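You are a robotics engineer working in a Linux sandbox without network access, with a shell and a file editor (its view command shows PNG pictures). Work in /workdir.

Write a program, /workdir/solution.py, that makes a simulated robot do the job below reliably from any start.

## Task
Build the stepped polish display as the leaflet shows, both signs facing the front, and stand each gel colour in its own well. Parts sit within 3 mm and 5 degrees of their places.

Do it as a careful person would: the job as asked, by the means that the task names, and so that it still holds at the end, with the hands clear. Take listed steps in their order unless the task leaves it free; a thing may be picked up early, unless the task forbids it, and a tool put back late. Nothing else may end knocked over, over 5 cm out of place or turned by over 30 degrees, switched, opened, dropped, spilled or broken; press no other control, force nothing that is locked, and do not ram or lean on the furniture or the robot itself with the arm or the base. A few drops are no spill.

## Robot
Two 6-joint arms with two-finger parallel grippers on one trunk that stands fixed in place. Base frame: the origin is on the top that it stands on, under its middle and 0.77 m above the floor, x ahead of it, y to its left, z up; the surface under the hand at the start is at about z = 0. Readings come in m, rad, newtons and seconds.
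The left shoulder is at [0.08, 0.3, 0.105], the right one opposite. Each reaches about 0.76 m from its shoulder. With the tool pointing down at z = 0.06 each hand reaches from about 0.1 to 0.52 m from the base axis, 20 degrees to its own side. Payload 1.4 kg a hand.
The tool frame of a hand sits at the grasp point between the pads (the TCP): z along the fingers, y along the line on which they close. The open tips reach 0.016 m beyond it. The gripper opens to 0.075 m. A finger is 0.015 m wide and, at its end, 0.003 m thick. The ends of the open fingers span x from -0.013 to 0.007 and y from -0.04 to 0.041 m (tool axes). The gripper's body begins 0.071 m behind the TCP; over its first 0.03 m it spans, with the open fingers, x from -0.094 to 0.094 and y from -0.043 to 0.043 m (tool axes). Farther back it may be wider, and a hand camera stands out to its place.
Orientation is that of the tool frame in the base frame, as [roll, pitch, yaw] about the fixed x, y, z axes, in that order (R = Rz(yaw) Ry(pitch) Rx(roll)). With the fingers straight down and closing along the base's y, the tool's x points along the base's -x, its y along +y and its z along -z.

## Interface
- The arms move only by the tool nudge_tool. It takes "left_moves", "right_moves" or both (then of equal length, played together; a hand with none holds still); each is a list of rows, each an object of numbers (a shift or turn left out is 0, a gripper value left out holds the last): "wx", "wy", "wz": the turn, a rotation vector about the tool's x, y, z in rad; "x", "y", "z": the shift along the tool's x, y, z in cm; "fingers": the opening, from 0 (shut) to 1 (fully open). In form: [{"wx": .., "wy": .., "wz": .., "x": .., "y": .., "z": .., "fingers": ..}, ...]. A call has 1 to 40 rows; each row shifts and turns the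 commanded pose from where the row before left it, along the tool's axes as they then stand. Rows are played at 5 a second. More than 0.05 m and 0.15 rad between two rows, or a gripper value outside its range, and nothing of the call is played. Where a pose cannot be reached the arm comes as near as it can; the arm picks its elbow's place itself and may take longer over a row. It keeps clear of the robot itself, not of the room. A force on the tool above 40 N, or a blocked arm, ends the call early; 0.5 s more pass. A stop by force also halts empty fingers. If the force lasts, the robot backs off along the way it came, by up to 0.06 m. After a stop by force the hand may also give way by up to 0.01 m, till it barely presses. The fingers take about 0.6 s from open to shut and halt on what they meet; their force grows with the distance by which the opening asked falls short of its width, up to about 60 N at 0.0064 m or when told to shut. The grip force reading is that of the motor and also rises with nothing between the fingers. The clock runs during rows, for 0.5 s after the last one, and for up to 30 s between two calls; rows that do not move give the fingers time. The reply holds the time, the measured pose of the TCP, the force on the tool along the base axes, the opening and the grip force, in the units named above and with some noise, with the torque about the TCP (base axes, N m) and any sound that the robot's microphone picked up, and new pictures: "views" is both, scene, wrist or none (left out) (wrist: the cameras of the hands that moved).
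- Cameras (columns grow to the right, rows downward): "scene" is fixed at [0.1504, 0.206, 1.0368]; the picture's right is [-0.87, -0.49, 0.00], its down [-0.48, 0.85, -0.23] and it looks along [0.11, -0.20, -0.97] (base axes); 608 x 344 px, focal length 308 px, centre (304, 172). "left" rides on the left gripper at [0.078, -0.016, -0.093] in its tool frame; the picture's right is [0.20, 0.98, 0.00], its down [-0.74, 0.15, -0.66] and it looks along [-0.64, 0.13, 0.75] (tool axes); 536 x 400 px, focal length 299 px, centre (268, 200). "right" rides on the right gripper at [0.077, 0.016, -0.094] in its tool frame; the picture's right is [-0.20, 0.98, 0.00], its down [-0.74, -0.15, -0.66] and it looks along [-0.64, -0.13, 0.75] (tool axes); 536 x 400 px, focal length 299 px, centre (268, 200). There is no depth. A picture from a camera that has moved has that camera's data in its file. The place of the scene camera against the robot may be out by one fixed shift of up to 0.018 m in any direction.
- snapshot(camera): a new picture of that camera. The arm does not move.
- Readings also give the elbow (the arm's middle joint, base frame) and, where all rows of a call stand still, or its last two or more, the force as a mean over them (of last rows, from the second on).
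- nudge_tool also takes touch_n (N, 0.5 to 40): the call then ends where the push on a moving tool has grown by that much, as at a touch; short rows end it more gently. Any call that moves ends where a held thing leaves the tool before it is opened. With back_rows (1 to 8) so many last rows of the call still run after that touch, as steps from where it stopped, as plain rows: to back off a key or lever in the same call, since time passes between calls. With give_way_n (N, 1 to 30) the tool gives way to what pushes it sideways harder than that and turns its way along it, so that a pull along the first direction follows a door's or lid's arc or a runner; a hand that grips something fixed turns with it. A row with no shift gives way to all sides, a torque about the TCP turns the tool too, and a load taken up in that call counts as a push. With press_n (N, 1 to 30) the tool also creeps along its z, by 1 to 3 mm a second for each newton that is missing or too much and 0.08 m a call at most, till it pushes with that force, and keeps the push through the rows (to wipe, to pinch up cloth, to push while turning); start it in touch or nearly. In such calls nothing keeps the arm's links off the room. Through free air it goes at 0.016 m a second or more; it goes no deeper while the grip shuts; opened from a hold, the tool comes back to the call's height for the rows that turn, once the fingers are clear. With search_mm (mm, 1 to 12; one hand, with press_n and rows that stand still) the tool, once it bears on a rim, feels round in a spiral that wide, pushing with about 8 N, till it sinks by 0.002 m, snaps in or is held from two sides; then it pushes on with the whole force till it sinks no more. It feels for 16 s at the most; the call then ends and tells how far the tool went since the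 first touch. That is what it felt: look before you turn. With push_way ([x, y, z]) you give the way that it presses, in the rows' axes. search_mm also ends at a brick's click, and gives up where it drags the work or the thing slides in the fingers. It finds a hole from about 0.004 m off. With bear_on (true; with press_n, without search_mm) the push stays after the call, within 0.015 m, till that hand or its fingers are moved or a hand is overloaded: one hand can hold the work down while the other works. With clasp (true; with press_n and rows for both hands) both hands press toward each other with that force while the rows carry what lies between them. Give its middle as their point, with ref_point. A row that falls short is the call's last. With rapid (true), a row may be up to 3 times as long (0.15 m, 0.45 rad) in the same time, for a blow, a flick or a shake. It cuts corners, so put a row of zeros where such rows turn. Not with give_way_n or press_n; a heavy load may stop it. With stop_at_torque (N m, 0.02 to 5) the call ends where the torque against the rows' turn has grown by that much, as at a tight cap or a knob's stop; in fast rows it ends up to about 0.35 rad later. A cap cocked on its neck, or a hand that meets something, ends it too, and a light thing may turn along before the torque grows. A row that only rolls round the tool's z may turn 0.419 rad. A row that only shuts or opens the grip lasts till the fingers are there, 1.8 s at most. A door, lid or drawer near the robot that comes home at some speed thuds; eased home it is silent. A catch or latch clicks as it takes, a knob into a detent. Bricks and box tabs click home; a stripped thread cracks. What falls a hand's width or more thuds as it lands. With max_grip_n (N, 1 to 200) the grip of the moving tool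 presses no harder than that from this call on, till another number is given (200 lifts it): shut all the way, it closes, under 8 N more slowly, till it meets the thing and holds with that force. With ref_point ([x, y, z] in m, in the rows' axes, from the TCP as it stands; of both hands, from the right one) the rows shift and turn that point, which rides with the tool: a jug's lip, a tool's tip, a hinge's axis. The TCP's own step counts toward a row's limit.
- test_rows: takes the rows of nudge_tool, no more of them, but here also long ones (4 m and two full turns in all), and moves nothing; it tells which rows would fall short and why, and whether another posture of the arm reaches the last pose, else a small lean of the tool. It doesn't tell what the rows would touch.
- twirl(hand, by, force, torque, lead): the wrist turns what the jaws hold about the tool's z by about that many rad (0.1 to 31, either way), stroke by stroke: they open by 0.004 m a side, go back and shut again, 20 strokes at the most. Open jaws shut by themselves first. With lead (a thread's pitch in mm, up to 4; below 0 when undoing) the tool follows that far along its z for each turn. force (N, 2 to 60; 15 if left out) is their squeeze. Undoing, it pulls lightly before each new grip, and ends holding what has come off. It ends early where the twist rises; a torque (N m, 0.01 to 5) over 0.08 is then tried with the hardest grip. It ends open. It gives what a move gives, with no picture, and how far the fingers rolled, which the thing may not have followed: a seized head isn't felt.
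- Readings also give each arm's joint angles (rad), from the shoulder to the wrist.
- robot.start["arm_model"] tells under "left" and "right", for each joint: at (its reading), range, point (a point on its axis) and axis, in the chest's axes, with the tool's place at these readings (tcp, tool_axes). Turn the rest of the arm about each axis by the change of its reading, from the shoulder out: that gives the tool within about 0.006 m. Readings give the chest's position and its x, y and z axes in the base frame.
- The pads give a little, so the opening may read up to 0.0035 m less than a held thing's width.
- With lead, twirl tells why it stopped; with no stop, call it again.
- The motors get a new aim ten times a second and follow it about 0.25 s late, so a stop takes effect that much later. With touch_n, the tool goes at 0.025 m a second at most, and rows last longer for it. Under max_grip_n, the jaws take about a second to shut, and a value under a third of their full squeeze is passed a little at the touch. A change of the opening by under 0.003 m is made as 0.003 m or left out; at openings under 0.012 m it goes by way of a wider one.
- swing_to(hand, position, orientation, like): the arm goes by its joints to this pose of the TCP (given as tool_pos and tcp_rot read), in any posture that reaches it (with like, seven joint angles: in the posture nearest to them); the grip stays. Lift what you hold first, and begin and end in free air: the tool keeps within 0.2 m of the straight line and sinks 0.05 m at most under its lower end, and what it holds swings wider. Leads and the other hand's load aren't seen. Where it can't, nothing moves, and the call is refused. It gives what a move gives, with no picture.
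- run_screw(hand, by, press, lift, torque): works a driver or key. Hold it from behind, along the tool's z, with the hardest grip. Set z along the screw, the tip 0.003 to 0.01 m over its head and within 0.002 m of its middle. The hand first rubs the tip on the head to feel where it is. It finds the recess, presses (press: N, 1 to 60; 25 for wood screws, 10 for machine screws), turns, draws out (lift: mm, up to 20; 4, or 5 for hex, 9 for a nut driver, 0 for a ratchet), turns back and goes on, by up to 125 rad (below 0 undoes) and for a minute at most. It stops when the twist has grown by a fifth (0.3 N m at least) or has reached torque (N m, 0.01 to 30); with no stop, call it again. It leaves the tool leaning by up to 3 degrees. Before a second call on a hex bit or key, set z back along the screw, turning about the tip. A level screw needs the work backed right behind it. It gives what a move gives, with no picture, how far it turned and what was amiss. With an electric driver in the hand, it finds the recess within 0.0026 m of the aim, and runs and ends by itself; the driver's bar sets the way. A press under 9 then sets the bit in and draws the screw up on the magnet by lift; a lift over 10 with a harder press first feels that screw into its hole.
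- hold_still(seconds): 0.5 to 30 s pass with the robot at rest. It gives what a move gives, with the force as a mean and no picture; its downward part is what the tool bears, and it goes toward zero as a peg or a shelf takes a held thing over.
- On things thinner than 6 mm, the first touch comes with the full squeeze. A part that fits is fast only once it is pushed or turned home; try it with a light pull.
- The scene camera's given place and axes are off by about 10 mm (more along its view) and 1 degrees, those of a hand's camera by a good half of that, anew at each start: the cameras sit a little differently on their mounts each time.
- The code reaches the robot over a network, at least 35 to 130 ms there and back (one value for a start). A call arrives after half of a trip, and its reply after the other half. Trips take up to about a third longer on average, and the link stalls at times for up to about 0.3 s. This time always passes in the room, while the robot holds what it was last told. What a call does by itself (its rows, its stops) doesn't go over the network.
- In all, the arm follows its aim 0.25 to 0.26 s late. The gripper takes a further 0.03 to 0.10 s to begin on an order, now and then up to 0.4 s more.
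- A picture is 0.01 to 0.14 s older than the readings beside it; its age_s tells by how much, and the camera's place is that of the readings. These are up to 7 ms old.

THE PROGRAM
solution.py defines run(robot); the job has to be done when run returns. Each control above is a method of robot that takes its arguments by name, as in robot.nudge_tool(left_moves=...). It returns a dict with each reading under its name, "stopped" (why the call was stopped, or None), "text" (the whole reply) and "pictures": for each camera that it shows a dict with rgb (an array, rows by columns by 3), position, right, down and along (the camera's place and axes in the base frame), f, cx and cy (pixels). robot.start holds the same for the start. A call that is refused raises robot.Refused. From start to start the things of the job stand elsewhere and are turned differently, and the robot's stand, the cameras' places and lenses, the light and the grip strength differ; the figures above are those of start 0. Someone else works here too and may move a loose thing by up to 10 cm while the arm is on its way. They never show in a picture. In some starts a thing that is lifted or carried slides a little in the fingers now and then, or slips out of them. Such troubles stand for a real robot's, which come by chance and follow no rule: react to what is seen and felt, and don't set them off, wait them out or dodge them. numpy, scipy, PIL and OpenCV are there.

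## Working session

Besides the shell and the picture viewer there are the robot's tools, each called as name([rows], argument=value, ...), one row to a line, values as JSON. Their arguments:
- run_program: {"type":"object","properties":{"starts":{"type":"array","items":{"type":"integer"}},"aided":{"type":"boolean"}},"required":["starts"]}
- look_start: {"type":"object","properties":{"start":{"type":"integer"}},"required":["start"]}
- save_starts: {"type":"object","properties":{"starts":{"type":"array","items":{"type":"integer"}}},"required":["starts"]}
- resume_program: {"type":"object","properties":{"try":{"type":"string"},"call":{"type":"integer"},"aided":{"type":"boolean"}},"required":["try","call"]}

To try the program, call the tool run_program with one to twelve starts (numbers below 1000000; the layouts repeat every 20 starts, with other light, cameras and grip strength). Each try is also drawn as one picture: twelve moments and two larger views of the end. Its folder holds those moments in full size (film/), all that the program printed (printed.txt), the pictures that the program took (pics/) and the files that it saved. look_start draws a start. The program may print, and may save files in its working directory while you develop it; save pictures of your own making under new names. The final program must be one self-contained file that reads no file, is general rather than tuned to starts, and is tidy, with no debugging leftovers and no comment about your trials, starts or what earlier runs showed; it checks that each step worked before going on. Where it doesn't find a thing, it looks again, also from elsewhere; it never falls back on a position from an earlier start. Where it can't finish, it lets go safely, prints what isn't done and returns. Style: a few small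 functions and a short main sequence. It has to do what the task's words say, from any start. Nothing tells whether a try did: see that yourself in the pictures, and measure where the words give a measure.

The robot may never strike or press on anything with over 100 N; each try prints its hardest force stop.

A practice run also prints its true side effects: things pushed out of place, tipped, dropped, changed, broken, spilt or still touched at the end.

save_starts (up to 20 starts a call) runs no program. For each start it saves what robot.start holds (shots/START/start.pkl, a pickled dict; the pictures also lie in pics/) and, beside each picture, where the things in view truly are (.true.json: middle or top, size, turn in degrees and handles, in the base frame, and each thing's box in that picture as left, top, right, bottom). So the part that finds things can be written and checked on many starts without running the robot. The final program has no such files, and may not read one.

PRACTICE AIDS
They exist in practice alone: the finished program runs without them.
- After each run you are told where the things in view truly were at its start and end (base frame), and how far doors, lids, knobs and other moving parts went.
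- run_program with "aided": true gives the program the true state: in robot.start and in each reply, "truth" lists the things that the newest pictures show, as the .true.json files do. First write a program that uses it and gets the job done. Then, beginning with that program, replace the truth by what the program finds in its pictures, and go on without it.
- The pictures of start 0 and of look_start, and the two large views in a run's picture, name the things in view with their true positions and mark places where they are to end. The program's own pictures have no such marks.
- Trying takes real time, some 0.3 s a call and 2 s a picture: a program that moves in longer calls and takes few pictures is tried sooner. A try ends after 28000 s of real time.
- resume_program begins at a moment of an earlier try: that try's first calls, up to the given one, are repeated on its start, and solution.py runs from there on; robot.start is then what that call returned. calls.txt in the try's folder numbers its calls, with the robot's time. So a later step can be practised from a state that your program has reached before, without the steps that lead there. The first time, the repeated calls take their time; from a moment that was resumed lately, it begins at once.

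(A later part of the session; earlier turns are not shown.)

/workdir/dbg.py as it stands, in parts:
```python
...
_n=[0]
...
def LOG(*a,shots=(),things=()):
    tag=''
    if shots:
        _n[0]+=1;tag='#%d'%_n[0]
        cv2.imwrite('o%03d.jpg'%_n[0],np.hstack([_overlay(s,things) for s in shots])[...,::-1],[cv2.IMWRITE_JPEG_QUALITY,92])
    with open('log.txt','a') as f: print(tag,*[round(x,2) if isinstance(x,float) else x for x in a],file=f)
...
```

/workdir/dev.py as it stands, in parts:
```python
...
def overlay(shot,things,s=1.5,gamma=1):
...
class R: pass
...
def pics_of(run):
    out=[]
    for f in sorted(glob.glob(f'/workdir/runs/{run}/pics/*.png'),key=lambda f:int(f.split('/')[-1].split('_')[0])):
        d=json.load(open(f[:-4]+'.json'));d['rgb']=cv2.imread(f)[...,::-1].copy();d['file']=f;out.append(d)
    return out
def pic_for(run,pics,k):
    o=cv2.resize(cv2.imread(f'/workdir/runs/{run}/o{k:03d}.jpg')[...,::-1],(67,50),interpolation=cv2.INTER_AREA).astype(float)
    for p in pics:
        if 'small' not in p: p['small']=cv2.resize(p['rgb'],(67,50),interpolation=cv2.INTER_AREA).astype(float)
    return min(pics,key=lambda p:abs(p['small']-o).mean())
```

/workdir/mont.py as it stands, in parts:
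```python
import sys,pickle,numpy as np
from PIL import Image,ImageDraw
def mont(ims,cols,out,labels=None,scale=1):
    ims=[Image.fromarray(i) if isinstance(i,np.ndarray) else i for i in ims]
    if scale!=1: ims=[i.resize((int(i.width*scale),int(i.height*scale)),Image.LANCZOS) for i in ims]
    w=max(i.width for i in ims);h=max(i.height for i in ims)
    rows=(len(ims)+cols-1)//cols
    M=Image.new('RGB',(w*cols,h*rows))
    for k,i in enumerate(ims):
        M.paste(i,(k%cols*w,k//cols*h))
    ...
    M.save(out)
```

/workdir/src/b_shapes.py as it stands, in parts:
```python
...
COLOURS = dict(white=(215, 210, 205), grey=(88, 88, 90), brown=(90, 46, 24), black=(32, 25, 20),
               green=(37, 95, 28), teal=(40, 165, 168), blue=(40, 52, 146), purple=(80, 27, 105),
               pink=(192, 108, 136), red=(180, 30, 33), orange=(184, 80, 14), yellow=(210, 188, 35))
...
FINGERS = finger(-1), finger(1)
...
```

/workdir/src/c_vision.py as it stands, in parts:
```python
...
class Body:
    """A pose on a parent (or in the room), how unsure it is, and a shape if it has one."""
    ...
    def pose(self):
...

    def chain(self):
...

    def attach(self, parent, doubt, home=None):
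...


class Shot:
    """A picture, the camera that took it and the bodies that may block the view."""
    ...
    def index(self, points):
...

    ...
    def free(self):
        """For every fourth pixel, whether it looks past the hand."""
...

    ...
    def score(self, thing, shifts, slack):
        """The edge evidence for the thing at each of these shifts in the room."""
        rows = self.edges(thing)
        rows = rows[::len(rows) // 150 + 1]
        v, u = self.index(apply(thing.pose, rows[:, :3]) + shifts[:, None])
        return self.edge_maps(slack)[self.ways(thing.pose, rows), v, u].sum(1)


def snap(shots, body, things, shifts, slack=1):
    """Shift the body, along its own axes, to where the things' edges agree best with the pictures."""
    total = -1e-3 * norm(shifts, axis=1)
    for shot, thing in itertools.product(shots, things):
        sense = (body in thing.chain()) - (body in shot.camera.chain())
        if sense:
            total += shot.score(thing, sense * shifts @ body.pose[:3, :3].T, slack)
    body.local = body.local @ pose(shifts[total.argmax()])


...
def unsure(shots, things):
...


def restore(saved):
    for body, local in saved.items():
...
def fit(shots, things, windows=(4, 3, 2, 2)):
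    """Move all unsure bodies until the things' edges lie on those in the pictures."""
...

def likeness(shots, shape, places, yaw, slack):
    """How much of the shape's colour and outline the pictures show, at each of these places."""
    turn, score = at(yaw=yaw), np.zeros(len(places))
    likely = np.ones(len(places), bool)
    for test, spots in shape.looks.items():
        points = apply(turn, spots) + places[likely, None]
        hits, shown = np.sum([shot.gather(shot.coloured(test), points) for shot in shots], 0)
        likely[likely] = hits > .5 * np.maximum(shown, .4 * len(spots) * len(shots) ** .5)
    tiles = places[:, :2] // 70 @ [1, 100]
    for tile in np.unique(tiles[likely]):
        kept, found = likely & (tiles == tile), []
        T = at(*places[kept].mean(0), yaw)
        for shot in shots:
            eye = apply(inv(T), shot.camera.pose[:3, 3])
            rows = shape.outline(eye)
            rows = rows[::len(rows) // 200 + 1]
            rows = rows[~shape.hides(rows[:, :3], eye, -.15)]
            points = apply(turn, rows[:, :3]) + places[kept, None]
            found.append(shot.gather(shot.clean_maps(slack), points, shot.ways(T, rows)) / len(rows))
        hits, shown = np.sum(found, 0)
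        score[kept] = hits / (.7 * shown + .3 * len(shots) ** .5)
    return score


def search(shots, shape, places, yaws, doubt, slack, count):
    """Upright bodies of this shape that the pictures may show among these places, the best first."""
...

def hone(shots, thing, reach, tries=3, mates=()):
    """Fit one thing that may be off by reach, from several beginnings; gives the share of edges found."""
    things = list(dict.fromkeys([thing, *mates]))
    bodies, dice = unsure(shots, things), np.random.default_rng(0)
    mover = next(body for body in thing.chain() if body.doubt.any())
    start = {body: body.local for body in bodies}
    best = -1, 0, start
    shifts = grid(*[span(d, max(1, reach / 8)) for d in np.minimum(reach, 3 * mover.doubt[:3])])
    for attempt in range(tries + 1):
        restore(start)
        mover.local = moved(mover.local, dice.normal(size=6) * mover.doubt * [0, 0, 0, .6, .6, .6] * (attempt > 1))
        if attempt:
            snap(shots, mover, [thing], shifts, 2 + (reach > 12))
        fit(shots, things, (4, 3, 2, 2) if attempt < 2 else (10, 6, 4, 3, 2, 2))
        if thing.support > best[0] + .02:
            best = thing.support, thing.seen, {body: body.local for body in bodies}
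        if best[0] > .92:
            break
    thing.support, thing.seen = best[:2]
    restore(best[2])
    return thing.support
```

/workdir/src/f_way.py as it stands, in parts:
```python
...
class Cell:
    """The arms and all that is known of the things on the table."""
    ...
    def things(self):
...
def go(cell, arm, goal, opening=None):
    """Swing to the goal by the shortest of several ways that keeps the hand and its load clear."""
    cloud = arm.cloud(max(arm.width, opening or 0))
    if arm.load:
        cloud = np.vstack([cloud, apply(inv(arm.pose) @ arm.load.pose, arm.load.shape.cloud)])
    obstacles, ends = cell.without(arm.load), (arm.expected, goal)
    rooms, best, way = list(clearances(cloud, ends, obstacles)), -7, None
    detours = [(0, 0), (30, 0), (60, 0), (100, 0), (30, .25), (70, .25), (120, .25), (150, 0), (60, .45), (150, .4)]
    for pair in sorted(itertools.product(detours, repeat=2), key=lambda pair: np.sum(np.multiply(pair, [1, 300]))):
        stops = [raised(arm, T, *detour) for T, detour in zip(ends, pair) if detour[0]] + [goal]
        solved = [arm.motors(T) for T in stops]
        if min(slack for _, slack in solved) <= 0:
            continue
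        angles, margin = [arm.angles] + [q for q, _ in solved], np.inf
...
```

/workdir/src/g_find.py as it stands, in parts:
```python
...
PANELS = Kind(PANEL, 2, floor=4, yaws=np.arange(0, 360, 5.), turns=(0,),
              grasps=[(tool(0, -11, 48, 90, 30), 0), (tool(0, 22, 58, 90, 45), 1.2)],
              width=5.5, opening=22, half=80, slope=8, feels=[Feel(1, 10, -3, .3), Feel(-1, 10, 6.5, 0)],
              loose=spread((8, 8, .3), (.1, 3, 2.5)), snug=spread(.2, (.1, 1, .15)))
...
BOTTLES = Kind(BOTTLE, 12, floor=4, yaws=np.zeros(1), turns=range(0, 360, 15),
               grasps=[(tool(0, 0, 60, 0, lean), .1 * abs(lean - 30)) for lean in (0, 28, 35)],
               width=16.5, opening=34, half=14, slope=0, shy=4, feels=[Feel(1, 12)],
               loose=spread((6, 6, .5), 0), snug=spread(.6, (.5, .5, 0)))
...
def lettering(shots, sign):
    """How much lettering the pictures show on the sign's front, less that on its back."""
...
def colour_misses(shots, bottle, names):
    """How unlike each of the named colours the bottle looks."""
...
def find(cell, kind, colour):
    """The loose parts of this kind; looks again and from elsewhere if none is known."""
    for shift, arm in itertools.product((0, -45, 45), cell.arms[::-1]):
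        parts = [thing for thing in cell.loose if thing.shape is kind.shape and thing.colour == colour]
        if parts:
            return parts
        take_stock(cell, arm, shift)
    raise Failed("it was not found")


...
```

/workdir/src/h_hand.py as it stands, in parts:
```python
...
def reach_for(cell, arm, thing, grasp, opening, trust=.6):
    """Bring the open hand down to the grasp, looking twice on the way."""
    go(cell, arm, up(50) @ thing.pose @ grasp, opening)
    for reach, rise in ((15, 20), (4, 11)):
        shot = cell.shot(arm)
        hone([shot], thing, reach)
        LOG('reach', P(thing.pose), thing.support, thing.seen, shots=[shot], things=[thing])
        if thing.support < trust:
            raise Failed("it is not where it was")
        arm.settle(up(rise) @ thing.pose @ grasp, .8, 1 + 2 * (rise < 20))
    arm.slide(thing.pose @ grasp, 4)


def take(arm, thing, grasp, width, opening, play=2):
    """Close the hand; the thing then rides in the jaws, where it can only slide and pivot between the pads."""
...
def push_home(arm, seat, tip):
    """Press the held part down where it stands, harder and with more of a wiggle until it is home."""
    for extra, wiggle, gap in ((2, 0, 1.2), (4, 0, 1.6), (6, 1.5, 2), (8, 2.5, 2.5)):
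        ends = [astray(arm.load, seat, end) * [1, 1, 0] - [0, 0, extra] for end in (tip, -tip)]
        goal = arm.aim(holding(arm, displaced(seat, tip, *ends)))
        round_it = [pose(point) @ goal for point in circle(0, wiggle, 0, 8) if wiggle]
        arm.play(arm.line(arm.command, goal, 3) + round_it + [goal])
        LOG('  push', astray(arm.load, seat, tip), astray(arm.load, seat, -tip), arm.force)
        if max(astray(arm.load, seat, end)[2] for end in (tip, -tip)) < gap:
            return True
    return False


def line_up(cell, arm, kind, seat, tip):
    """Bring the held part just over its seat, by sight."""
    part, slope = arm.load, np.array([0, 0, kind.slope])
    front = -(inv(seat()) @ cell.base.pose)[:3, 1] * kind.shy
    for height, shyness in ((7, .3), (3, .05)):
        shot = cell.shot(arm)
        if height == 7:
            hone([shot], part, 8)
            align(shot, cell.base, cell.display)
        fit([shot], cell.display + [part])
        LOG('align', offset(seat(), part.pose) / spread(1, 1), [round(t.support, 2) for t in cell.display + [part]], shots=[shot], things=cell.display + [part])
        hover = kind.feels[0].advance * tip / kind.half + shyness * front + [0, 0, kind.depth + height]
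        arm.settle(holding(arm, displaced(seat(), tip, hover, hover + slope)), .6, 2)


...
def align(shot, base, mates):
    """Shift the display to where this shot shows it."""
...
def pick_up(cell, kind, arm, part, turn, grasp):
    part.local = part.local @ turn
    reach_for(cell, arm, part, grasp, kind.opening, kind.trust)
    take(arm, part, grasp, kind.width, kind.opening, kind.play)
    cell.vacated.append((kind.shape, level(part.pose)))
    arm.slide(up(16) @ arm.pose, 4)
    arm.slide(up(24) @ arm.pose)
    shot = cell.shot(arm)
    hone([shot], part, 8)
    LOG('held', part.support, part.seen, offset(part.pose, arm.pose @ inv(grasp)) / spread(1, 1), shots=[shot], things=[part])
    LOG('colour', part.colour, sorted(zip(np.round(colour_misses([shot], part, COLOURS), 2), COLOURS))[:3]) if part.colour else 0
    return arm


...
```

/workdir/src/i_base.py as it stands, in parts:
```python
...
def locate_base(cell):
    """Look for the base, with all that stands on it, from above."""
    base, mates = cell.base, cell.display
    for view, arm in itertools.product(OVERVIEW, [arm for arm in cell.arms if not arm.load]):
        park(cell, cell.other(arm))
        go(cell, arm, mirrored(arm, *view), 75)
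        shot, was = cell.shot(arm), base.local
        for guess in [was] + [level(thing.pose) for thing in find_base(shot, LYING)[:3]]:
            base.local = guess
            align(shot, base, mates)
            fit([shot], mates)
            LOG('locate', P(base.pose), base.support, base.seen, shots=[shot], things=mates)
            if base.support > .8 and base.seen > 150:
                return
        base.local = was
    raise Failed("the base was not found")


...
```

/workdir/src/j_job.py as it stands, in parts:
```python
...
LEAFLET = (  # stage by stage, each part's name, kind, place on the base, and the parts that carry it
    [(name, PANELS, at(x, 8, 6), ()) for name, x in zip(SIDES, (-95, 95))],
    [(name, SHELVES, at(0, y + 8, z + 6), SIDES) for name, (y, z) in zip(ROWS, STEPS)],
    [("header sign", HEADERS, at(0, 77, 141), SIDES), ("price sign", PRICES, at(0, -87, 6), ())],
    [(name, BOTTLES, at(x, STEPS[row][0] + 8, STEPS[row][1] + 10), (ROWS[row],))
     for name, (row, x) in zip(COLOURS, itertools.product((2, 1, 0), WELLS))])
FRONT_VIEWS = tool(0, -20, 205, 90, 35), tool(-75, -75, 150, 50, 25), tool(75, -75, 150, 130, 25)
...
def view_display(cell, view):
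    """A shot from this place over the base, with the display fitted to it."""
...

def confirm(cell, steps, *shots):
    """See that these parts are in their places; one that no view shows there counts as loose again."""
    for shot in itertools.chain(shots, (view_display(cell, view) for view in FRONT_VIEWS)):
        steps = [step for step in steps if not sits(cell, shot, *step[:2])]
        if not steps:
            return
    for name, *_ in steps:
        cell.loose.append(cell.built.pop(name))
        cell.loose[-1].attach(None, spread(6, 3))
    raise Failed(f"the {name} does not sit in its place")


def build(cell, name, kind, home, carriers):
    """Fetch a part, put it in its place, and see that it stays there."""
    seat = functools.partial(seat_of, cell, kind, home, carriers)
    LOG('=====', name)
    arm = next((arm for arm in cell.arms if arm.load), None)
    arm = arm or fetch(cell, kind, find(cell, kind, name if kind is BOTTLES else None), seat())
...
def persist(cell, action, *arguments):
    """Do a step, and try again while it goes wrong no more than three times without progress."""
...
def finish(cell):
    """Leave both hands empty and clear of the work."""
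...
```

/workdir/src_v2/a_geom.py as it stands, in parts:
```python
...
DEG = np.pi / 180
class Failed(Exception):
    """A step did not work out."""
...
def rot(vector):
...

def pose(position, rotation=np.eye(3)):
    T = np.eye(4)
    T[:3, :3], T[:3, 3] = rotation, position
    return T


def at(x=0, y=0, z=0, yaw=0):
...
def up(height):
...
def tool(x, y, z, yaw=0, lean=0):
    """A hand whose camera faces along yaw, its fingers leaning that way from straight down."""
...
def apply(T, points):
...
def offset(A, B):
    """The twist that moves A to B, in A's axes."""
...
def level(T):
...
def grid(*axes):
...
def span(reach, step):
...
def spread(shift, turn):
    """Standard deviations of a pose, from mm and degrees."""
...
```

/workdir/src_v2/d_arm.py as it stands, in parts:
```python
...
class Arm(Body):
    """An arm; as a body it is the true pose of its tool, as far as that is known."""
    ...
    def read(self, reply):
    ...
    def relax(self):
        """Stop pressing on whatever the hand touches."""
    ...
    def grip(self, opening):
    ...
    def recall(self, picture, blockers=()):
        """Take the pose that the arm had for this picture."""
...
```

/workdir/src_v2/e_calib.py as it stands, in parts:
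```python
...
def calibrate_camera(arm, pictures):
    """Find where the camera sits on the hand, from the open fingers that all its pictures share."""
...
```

View /workdir/v/m1.png

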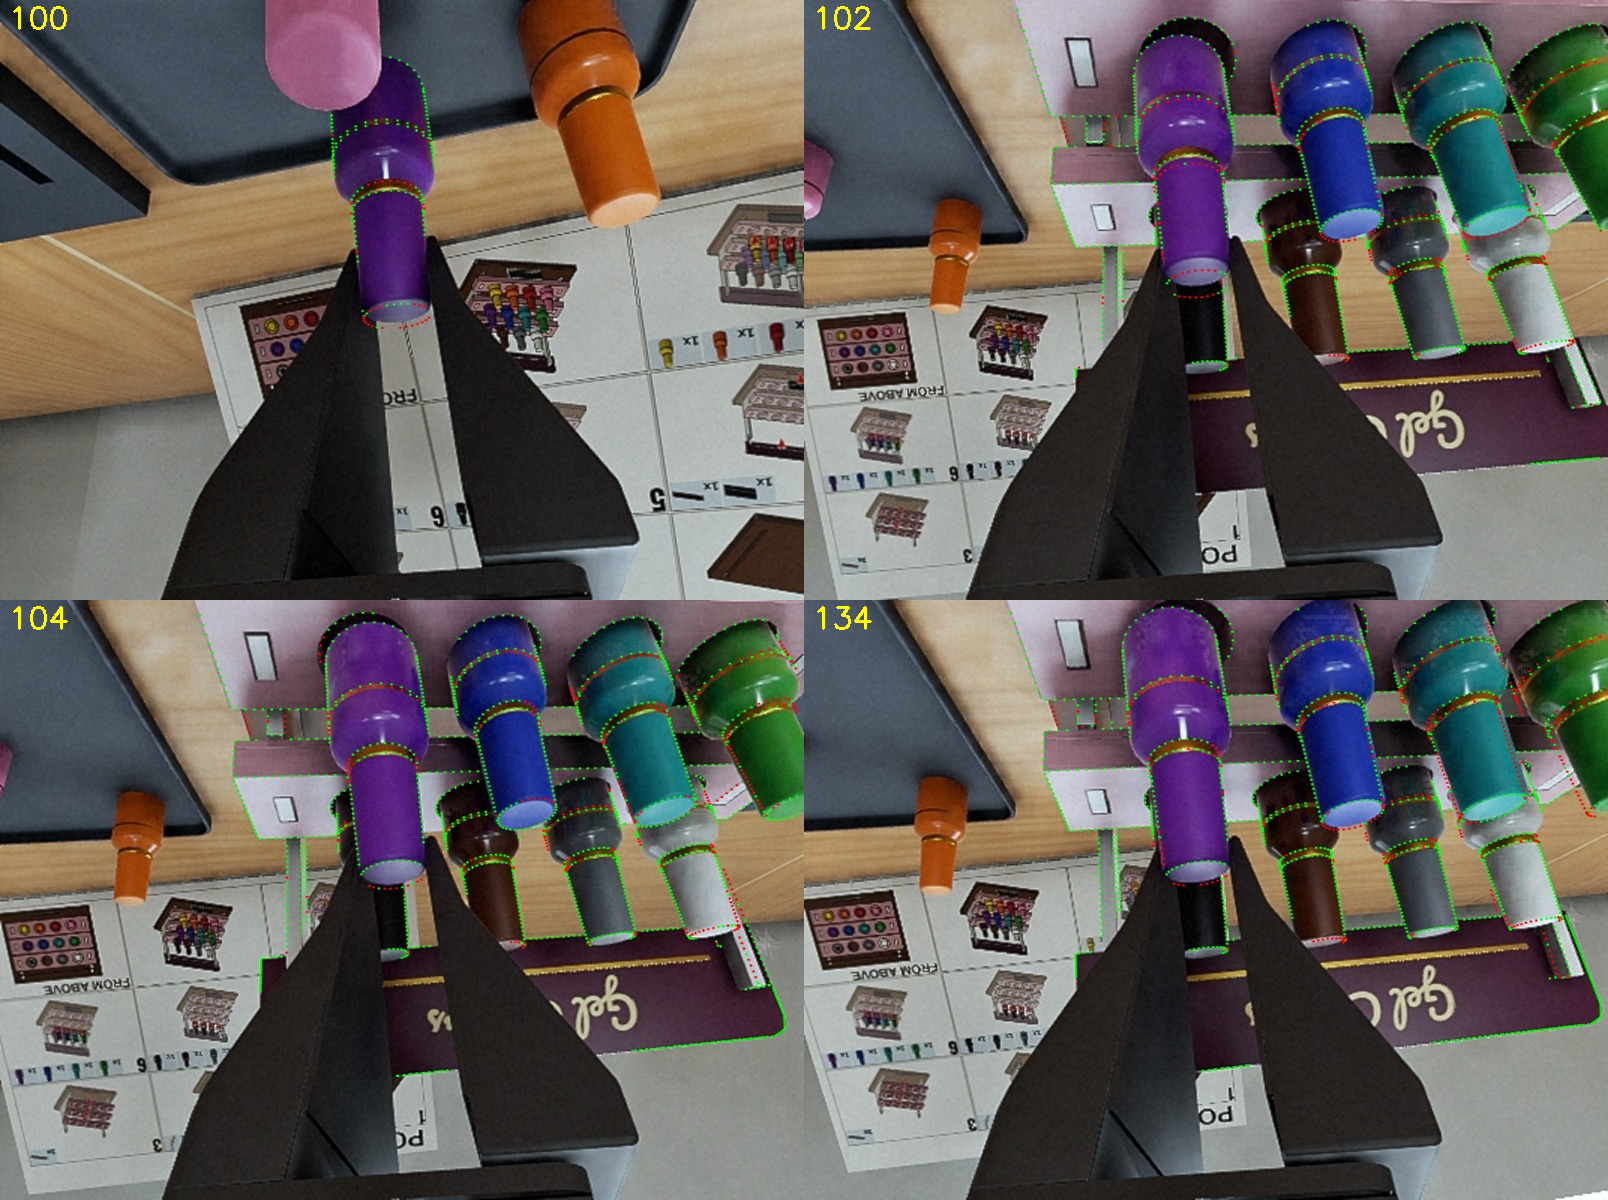

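View /workdir/v/m.png

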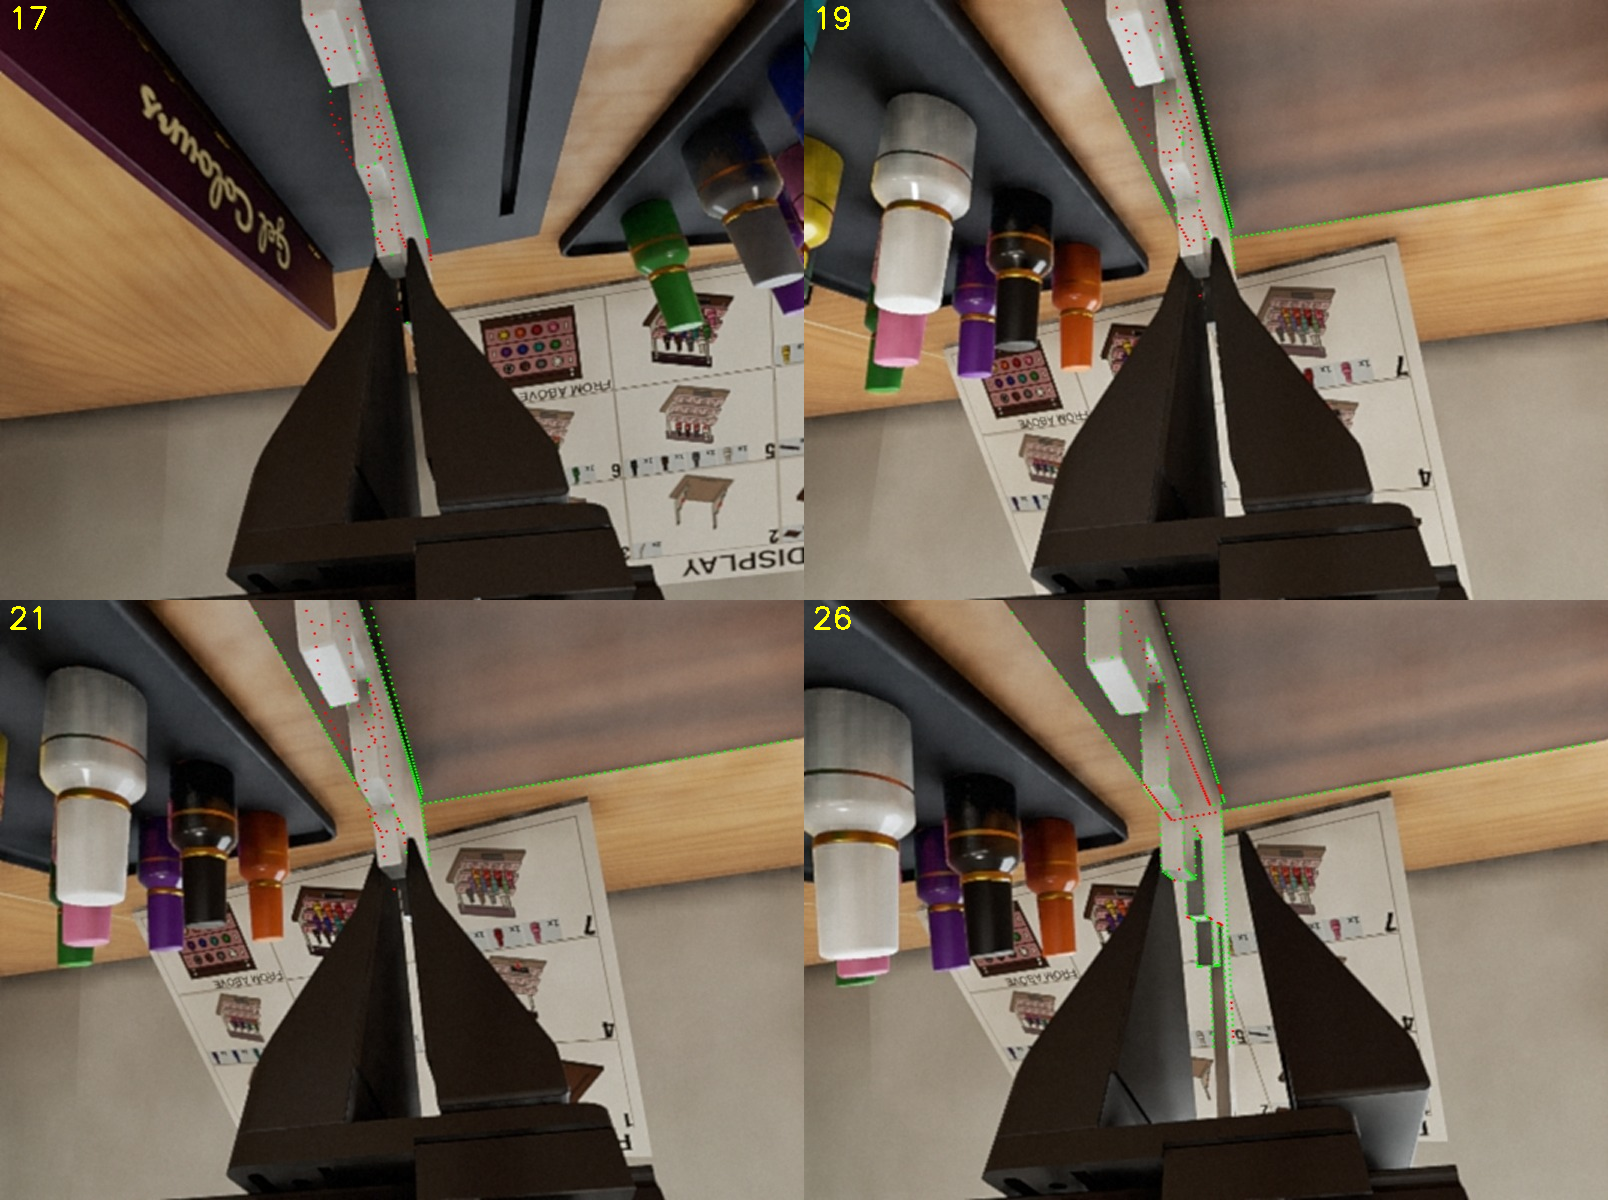

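```bash
cd /workdir; for r in runs/029* runs/030* runs/031* runs/032*; do echo == $r $(grep -c ' held ' $r/log.txt); grep ' held ' $r/log.txt | python3 -c "
import sys,re
for l in sys.stdin:
    v=[float(x) for x in re.findall(r'-?\d+\.\d*',l)]
    if v[0]<.6 or max(abs(x) for x in v[1:])>3: print('  ',l.strip())"; done
cat > z2.py <<'E'
from dev import *
run='031_start4';pics=pics_of(run)
ims=[]
for k,box in ((104,(190,0,440,210)),(100,(200,20,450,230))):
    p=pic_for(run,pics,k);print(p['file'])
    ims.append(cv2.resize(p['rgb'][box[1]:box[3],box[0]:box[2]],None,fx=3.4,fy=3.4,interpolation=cv2.INTER_CUBIC))
cv2.imwrite('v/m.png',np.hstack(ims)[...,::-1])
E
python3 z2.py
```

```text
== runs/029_start0 8
   #42 held 0.79 145 [-5.15 -0.09  0.33  0.   -0.08 -0.1 ]
   #50 held 0.93 69 [-3.46  0.01 -0.86 -0.09 -0.49 -0.01]
== runs/029_start1 4
== runs/029_start2 1
== runs/029_start3 7
   #40 held 0.89 142 [-5.75 -0.14  0.35  0.06 -0.16 -0.16]
   #48 held 0.7 91 [ 4.06  0.02  0.8  -0.03 -0.48  0.02]
== runs/029_start4 3
== runs/029_start5 9
   #42 held 0.83 143 [-1.21 -0.16 -4.02  0.09  0.04 -0.12]
   #55 held 0.75 71 [-1.11  0.01  3.04 -0.11 -0.33  0.01]
== runs/030_start2
== runs/031_start1 2
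== runs/031_start2 19
   #42 held 0.91 124 [-0.94 -0.25 -3.12 -0.15  0.43 -0.02]
== runs/031_start3 19
== runs/031_start4 19
   #100 held 0.79 157 [-1.26 -0.05  7.24 -0.06  1.33  0.03]
== runs/032_start1 2
== runs/032_start2 2
== runs/032_start5 2
== runs/032_start6 2
   #17 held 0.45 148 [ 0.55 -6.7   9.1   2.38 -0.39  0.  ]
/workdir/runs/031_start4/pics/733_right.png
/workdir/runs/031_start4/pics/709_right.pnggrep: runs/030_start2/log.txt: No such file or directory
grep: runs/030_start2/log.txt: No such file or directory
```

View /workdir/v/m.png

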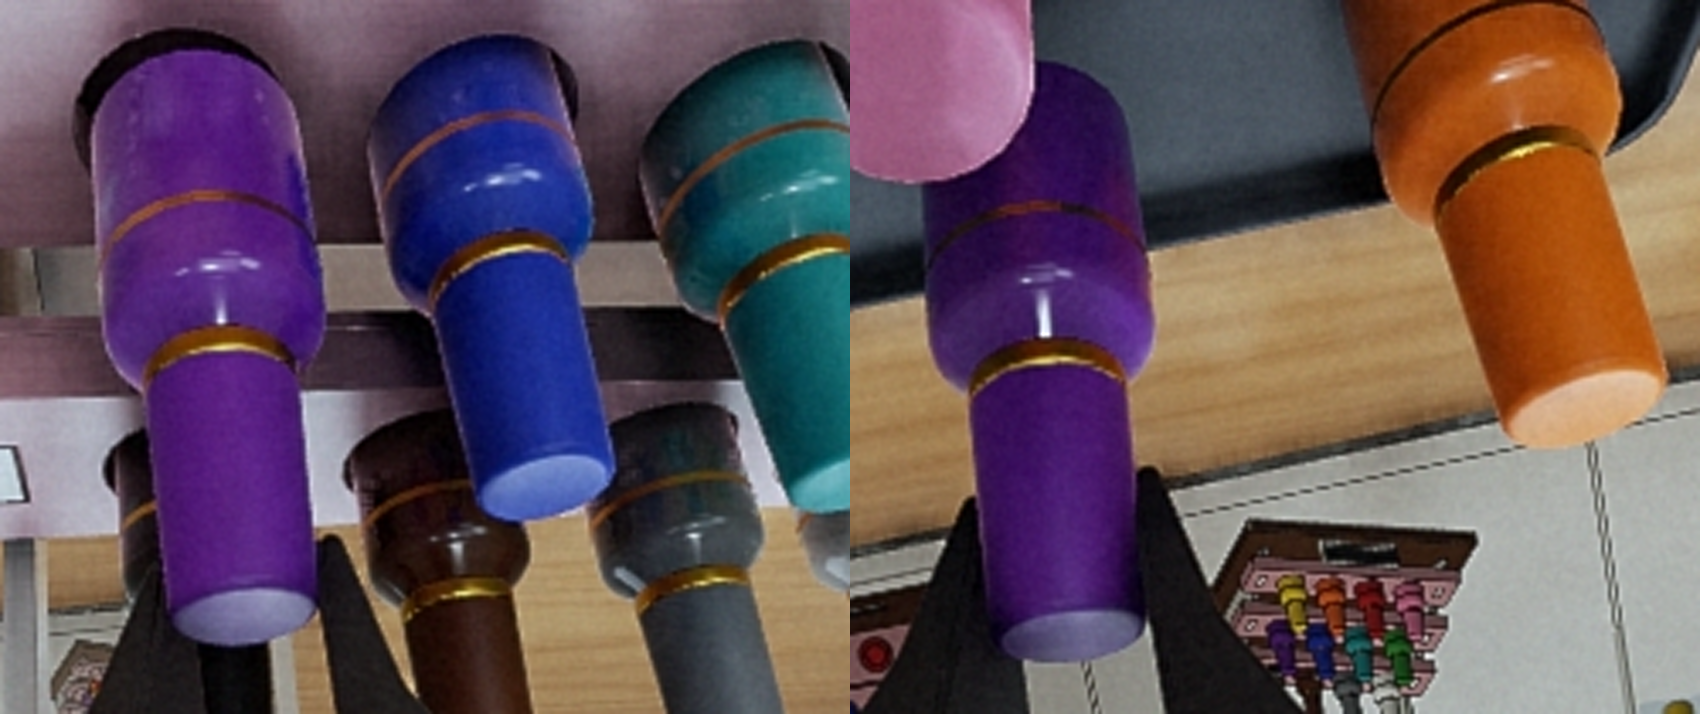

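```bash
cd /workdir; cp -r src src_v3; python3 - <<'E'
import re
def sub(f,a,b,c=1):
    s=open(f).read();assert s.count(a)>=1,(f,a);open(f,'w').write(s.replace(a,b,c))
f='src/c_vision.py'
sub(f,'''        """The edge evidence for the thing at each of these shifts in the room."""''','''        """The edge evidence for the thing at each of these shifts in the room."""''')
sub(f,'''    body.local = body.local @ pose(shifts[total.argmax()])
''','''    body.local = body.local @ pose(shifts[total.argmax()])
''')
s=open(f).read()
s=s[:s.index('def hone(')]+'''def best_fit(shots, things, mover, turns, shifts, slack=2):
    """Fit the things as they are, then from the best shift at each turn of the mover; keep what suits the first."""
    thing, bodies = things[0], unsure(shots, things)
    start = {body: body.local for body in bodies}
    best = -1, 0, start
    for turn in [None, *turns]:
        restore(start)
        if turn is not None:
            mover.local = mover.local @ pose([0, 0, 0], rot(turn))
            snap(shots, mover, [thing], shifts, slack)
        fit(shots, things, (10, 6, 4, 3, 2, 2) if np.any(turn) else (4, 3, 2, 2))
        if thing.support > best[0] + .02:
            best = thing.support, thing.seen, {body: body.local for body in bodies}
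        if best[0] > .92:
            break
    thing.support, thing.seen = best[:2]
    restore(best[2])
    return thing.support


def hone(shots, thing, reach, tries=3):
    """Fit one thing that may be off by reach, from several beginnings; gives the share of its edges found."""
    turns = np.random.default_rng(0).normal(size=(tries, 3)) * thing.doubt[3:] * .6 * (np.arange(tries) > 0)[:, None]
    shifts = grid(*[span(d, max(1, reach / 8)) for d in np.minimum(reach, 3 * thing.doubt[:3])])
    return best_fit(shots, [thing], thing, turns, shifts, 2 + (reach > 12))
'''
open(f,'w').write(s)
E
cat > dbg_add.py <<'E'
E
python3 - <<'E'
s=open('/workdir/dbg.py').read()
s=s.replace('''        cv2.imwrite('o%03d.jpg'%_n[0]''','''        _dump(_n[0],a,shots[0],things)
        cv2.imwrite('o%03d.jpg'%_n[0]''')
s+='''
def _sname(shape):
    for n in ('PANEL','SHELF','HEADER','PRICE','BOTTLE','BASE','WRIST','CAMERA'):
        if globals()[n] is shape: return n
    return 'F%d'%FINGERS.index(shape)
def _dump(k,a,shot,things):
    bodies=list(dict.fromkeys(b for t in [shot.camera,*shot.blockers,*things] for b in t.chain()))
    ix=lambda b:None if b is None else bodies.index(b)
    d=dict(k=k,text=str(a[0]),sum=int(shot.rgb.sum()),f=shot.focal,c=shot.centre+.5,cam=ix(shot.camera),blockers=[ix(b) for b in shot.blockers],things=[ix(b) for b in things],
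        bodies=[(b.local,b.doubt,b.shape and _sname(b.shape),ix(b.parent),b.home,b.colour,b.support,b.seen) for b in bodies])
    with open('scenes.pkl','ab') as f: pickle.dump(d,f)
'''
open('/workdir/dbg.py','w').write(s)
s=open('/workdir/dev.py').read()
s+='''
def scenes(run):
    import os
    out={};f=open(f'/workdir/runs/{run}/scenes.pkl','rb');ixf=f'/workdir/runs/{run}/sums.pkl'
    if not os.path.exists(ixf): pickle.dump({int(cv2.imread(p).sum()):p for p in glob.glob(f'/workdir/runs/{run}/pics/*.png')},open(ixf,'wb'))
    sums=pickle.load(open(ixf,'rb'))
    while True:
        try: d=pickle.load(f)
        except EOFError: return out
        d['file']=sums.get(d['sum']);out[d['k']]=d
def scene(d):
    sh=lambda n:None if n is None else FINGERS[int(n[1])] if n[0]=='F' else globals()[n]
    bs=[Body(l,db,sh(n)) for l,db,n,*_ in d['bodies']]
    for b,(_,_,_,p,h,c,su,se) in zip(bs,d['bodies']): b.parent=None if p is None else bs[p];b.home,b.colour,b.support,b.seen=h,c,su,se
    return Shot(dict(rgb=cv2.imread(d['file'])[...,::-1].copy(),f=d['f'],cx=d['c'][0],cy=d['c'][1]),bs[d['cam']],[bs[i] for i in d['blockers']]),[bs[i] for i in d['things']]
def sheet(ims,cols=2,f='v/m.png'):
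    while len(ims)%cols: ims.append(0*ims[0])
    cv2.imwrite(f,np.vstack([np.hstack(ims[i:i+cols]) for i in range(0,len(ims),cols)])[...,::-1])
'''
open('/workdir/dev.py','w').write(s)
E
rm dbg_add.py
cat > h1.py <<'E'
from dev import *
def setup(run,st,name):
    r=R();r.start=pickle.load(open(f'shots/{st}/start.pkl','rb'));arm=Arm(r,name);pics=pics_of(run)
    own=[p for p in pics if p['file'].endswith(name+'.png')]
    for p in own:
        for k in ('position','right','down','along'): p[k]=np.array(p[k])
    calibrate_camera(arm,own[1:13]);return arm,pics
def see_load(shot,part):
    jaws=part.parent
    shifts=grid(span(min(21,10*jaws.doubt[0]),1.5),[0],span(21,1.5))
    return best_fit([shot],[part],jaws,[[0,p*DEG,0] for p in sorted(span(20,4),key=abs)],shifts)
ims=[]
for run,st,ks,kind,w,grasp in (('032_start6',6,(17,19,21,23),PANELS,5.6,tool(0,-11,48,90,30)),('031_start4',4,(100,101,102,104),BOTTLES,17.2,tool(0,0,60,0,28))):
    arm,pics=setup(run,st,'right')
    for b,side in zip(arm.fingers,(-1,1)): b.local=at(y=side*w/2)
    for k in ks:
        shot=arm.recall(pic_for(run,pics,k))
        upright=inv(grasp)@level(grasp);jaws=Body(upright,spread((2,.12,2),(.15,2,.15)),parent=arm)
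        part=Body(inv(grasp@upright),shape=kind.shape,parent=jaws)
        t=time.time();s=see_load(shot,part);print(k,round(s,2),part.seen,offset(upright,jaws.local)/spread(1,1),round(time.time()-t,1))
        ims.append(overlay(shot,[part],1)[:300,130:430])
sheet([cv2.resize(i,None,fx=1.4,fy=1.4) for i in ims],4)
E
OMP_NUM_THREADS=1 python3 h1.py
```

```text
17 0.9 146 [  4.73   0.07 -18.36   0.13  -0.64   0.18] 0.3
19 0.85 146 [  4.75   0.02 -18.6   -0.    -1.05   0.2 ] 0.3
21 0.89 145 [  5.62   0.02 -17.33   0.02  -9.47   0.22] 0.3
23 0.87 149 [  5.75   0.04 -17.22  -0.01 -11.54   0.04] 0.3
100 0.73 175 [ 0.24  0.01 -7.84 -0.    2.34  0.  ] 0.3
101 0.83 183 [  0.55   0.01 -17.73   0.23   3.91  -0.01] 0.3
102 0.78 183 [  0.51   0.04 -17.78   0.21   3.95  -0.01] 0.3
104 0.77 191 [  1.15   0.04 -17.8    0.23   0.25  -0.01] 0.3
```

View /workdir/v/m.png

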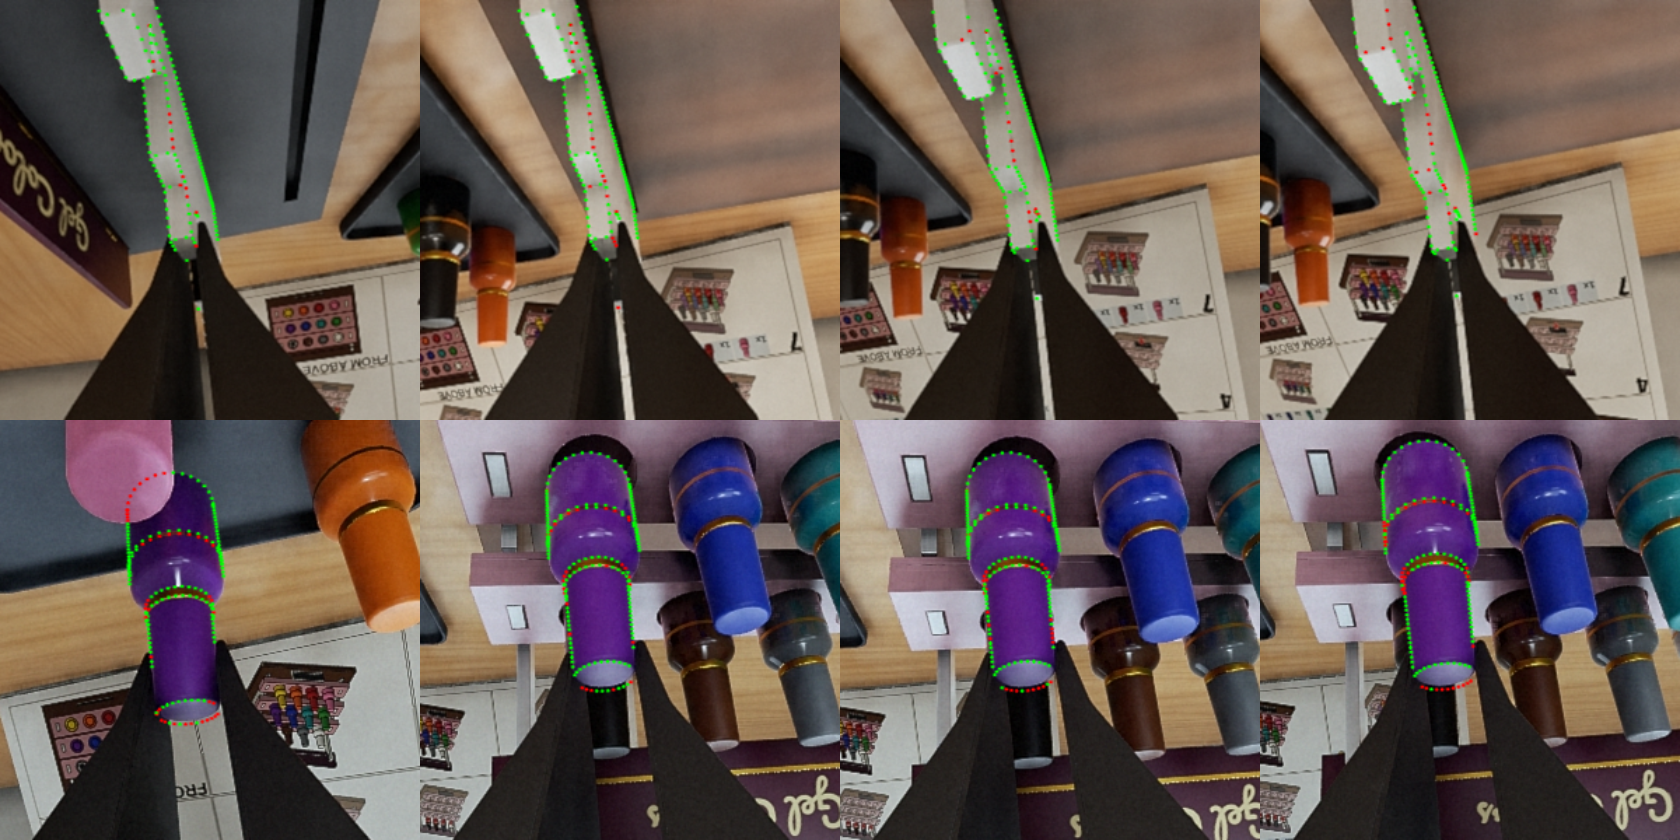

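```bash
cd /workdir; cat > ed.py <<'E'
def sub(f,a,b,c=1):
    f='/workdir/src/'+f;s=open(f).read();assert s.count(a)>=1,(f,a);open(f,'w').write(s.replace(a,b,c))
def func(f,name,new):
    import re
    f='/workdir/src/'+f;s=open(f).read()
    m=re.search(r'^def %s\(.*?(?=^\S|\Z)'%name,s,re.S|re.M);m=re.search(r'^def %s\([^\n]*\n(?:(?:[ ][^\n]*|)\n)*'%name,s,re.M);assert m,name
    tail='\n\n' if m.end()<len(s) else ''
    open(f,'w').write(s[:m.start()]+(new.strip('\n')+'\n'+tail if new.strip() else '')+s[m.end():])
E
python3 - <<'E'
from ed import *
func('h_hand.py','let_go','''
def see_load(cell, arm):
    """Fit the held part, which may have slid and pivoted between the pads, until it rests; gives the last shot."""
    part, jaws = arm.load, arm.load.parent
    pivots = [[0, angle * DEG, 0] for angle in sorted(span(16, 4), key=abs)]
    shifts = grid(span(min(12, 6 * jaws.doubt[0]), 1.5), [0], np.arange(-27, 12, 1.5))
    for _ in range(3):
        shot, was = cell.shot(arm), jaws.local
        best_fit([shot], [part], jaws, pivots, shifts)
        LOG('held', part.support, part.seen, offset(was, jaws.local) / spread(1, 1), shots=[shot], things=[part])
        if norm(offset(was, jaws.local)[:3]) < 3:
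            break
    return shot


def let_go(arm, opening, doubt):
    """Open the hand, at first only so far that the part cannot topple as it comes free."""
    arm.relax()
    arm.load.attach(None, doubt)
    arm.load = None
    arm.grip(arm.width + 3.5)
    LOG('  eased', arm.width)
    arm.grip(opening)
''')
sub('h_hand.py','''    for height, shyness in ((7, .3), (3, .05)):
        shot = cell.shot(arm)
        if height == 7:
            hone([shot], part, 8)
            align(shot, cell.base, cell.display)
        fit([shot], cell.display + [part])
''','''    for height, shyness in ((7, .3), (3, .05)):
        shot = see_load(cell, arm)
        if height == 7:
            align(shot, cell.base, cell.display)
        fit([shot], cell.display + [part])
        if support(cell.display) < .5:
            raise Failed("the display is not where it was")
''')
sub('h_hand.py','''    shot = cell.shot(arm)
    hone([shot], part, 8)
    LOG('held', part.support, part.seen, offset(part.pose, arm.pose @ inv(grasp)) / spread(1, 1), shots=[shot], things=[part])
''','''    shot = see_load(cell, arm)
''')
sub('h_hand.py','''    part.local = part.local @ turn
    reach_for(cell, arm, part, grasp, kind.opening, kind.trust)
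    take(arm, part, grasp, kind.width, kind.opening, kind.play)
    cell.vacated.append((kind.shape, level(part.pose)))
''','''    part.attach(None, part.doubt)
    part.local = part.local @ turn
    reach_for(cell, arm, part, grasp, kind.opening, kind.trust)
    take(arm, part, grasp, kind.width, kind.opening, kind.play)
    cell.vacated.append((kind.shape, level(part.pose)))
''')
sub('h_hand.py','((2, 0, 1.2), (4, 0, 1.6), (6, 1.5, 2), (8, 2.5, 2.5))','((2, 0, 1.2), (4, 0, 1.8), (6, 1.5, 2.5), (8, 2.5, 5))')
sub('c_vision.py','def likeness(','''def support(things):
    """The share of these things' edges that the last fit found."""
    return sum(thing.support * thing.seen for thing in things) / max(sum(thing.seen for thing in things), 100)


def likeness(''')
sub('i_base.py','''            if base.support > .8 and base.seen > 150:''','''            if support(mates) > .75 and sum(mate.seen for mate in mates) > 200:''')
sub('i_base.py',"base.support, base.seen, shots","base.support, base.seen, support(mates), shots")
sub('f_way.py','''        cloud = np.vstack([cloud, apply(inv(arm.pose) @ arm.load.pose, arm.load.shape.cloud)])
''','''        cloud = np.vstack([cloud] + [apply(inv(arm.pose) @ up(-sag) @ arm.load.pose, arm.load.shape.cloud)
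                                     for sag in (0, 10)])
''')
sub('g_find.py','''        if parts:
            return parts
''','''        if parts:
            return [part for part in parts if part.parent] or parts
''')
func('j_job.py','sits','''
def misfit(cell, shot, name, kind):
    """How far the shot shows this part from its place; None if it does not show it."""
    part = cell.built[name]
    if part.seen > 30 and part.support < .8:
        stray = Body(part.local, spread(3, 4), part.shape, cell.base)
        if hone([shot], stray, 10, 8) > max(part.support + .15, kind.trust):
            part.local, part.support = stray.local, stray.support
    middle = part.shape.corners.mean(0)
    LOG('  sits', name, part.support, part.seen, offset(part.home, part.local) / spread(1, 1), lettering([shot], part) if is_lettered in part.shape.looks else '', sorted(zip(np.round(colour_misses([shot], part, COLOURS), 2), COLOURS))[:2] if part.colour else '')
    if part.seen > 30 and part.support > kind.trust:
        return norm(apply(part.local, middle) - apply(part.home, middle))
''')
func('j_job.py','confirm','''
def confirm(cell, steps, *shots):
    """See that these parts are in their places; one that is not counts as loose again, or as lost."""
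    misfits = {name: None for name, *_ in steps}
    for shot in itertools.chain(shots, (view_display(cell, view) for view in FRONT_VIEWS)):
        for name, kind, *_ in steps:
            if misfits[name] is None:
                misfits[name] = misfit(cell, shot, name, kind)
        if None not in misfits.values():
            break
    wrong = [name for name in misfits if misfits[name] is None or misfits[name] > 2.6]
    for name in wrong:
        cell.loose.append(cell.built.pop(name))
        cell.loose[-1].attach(misfits[name] and cell.base, spread(2, 2))
    if wrong:
        raise Failed(f"the {wrong[0]} does not sit in its place")
''')
E
cat > ex14.py <<'E'

def run(robot):
    cell = Cell(robot)
    persist(cell, survey)
    for arm in cell.arms[::-1]:
        persist(cell, take_stock, arm)
    persist(cell, turn_base)
    for step in LEAFLET[0]:
        for k in range(6):
            persist(cell,complete,[step]) if k==0 else 0
            part=cell.built.pop(step[0]);cell.loose.append(part);part.attach(cell.base,spread(2,2))
            try: build(cell,*step)
            except Failed as e:
                LOG('FAILED ex',e);persist(cell,complete,[step])
    finish(cell)
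E
./build.sh ex14.py
```

```text
(no output)
```

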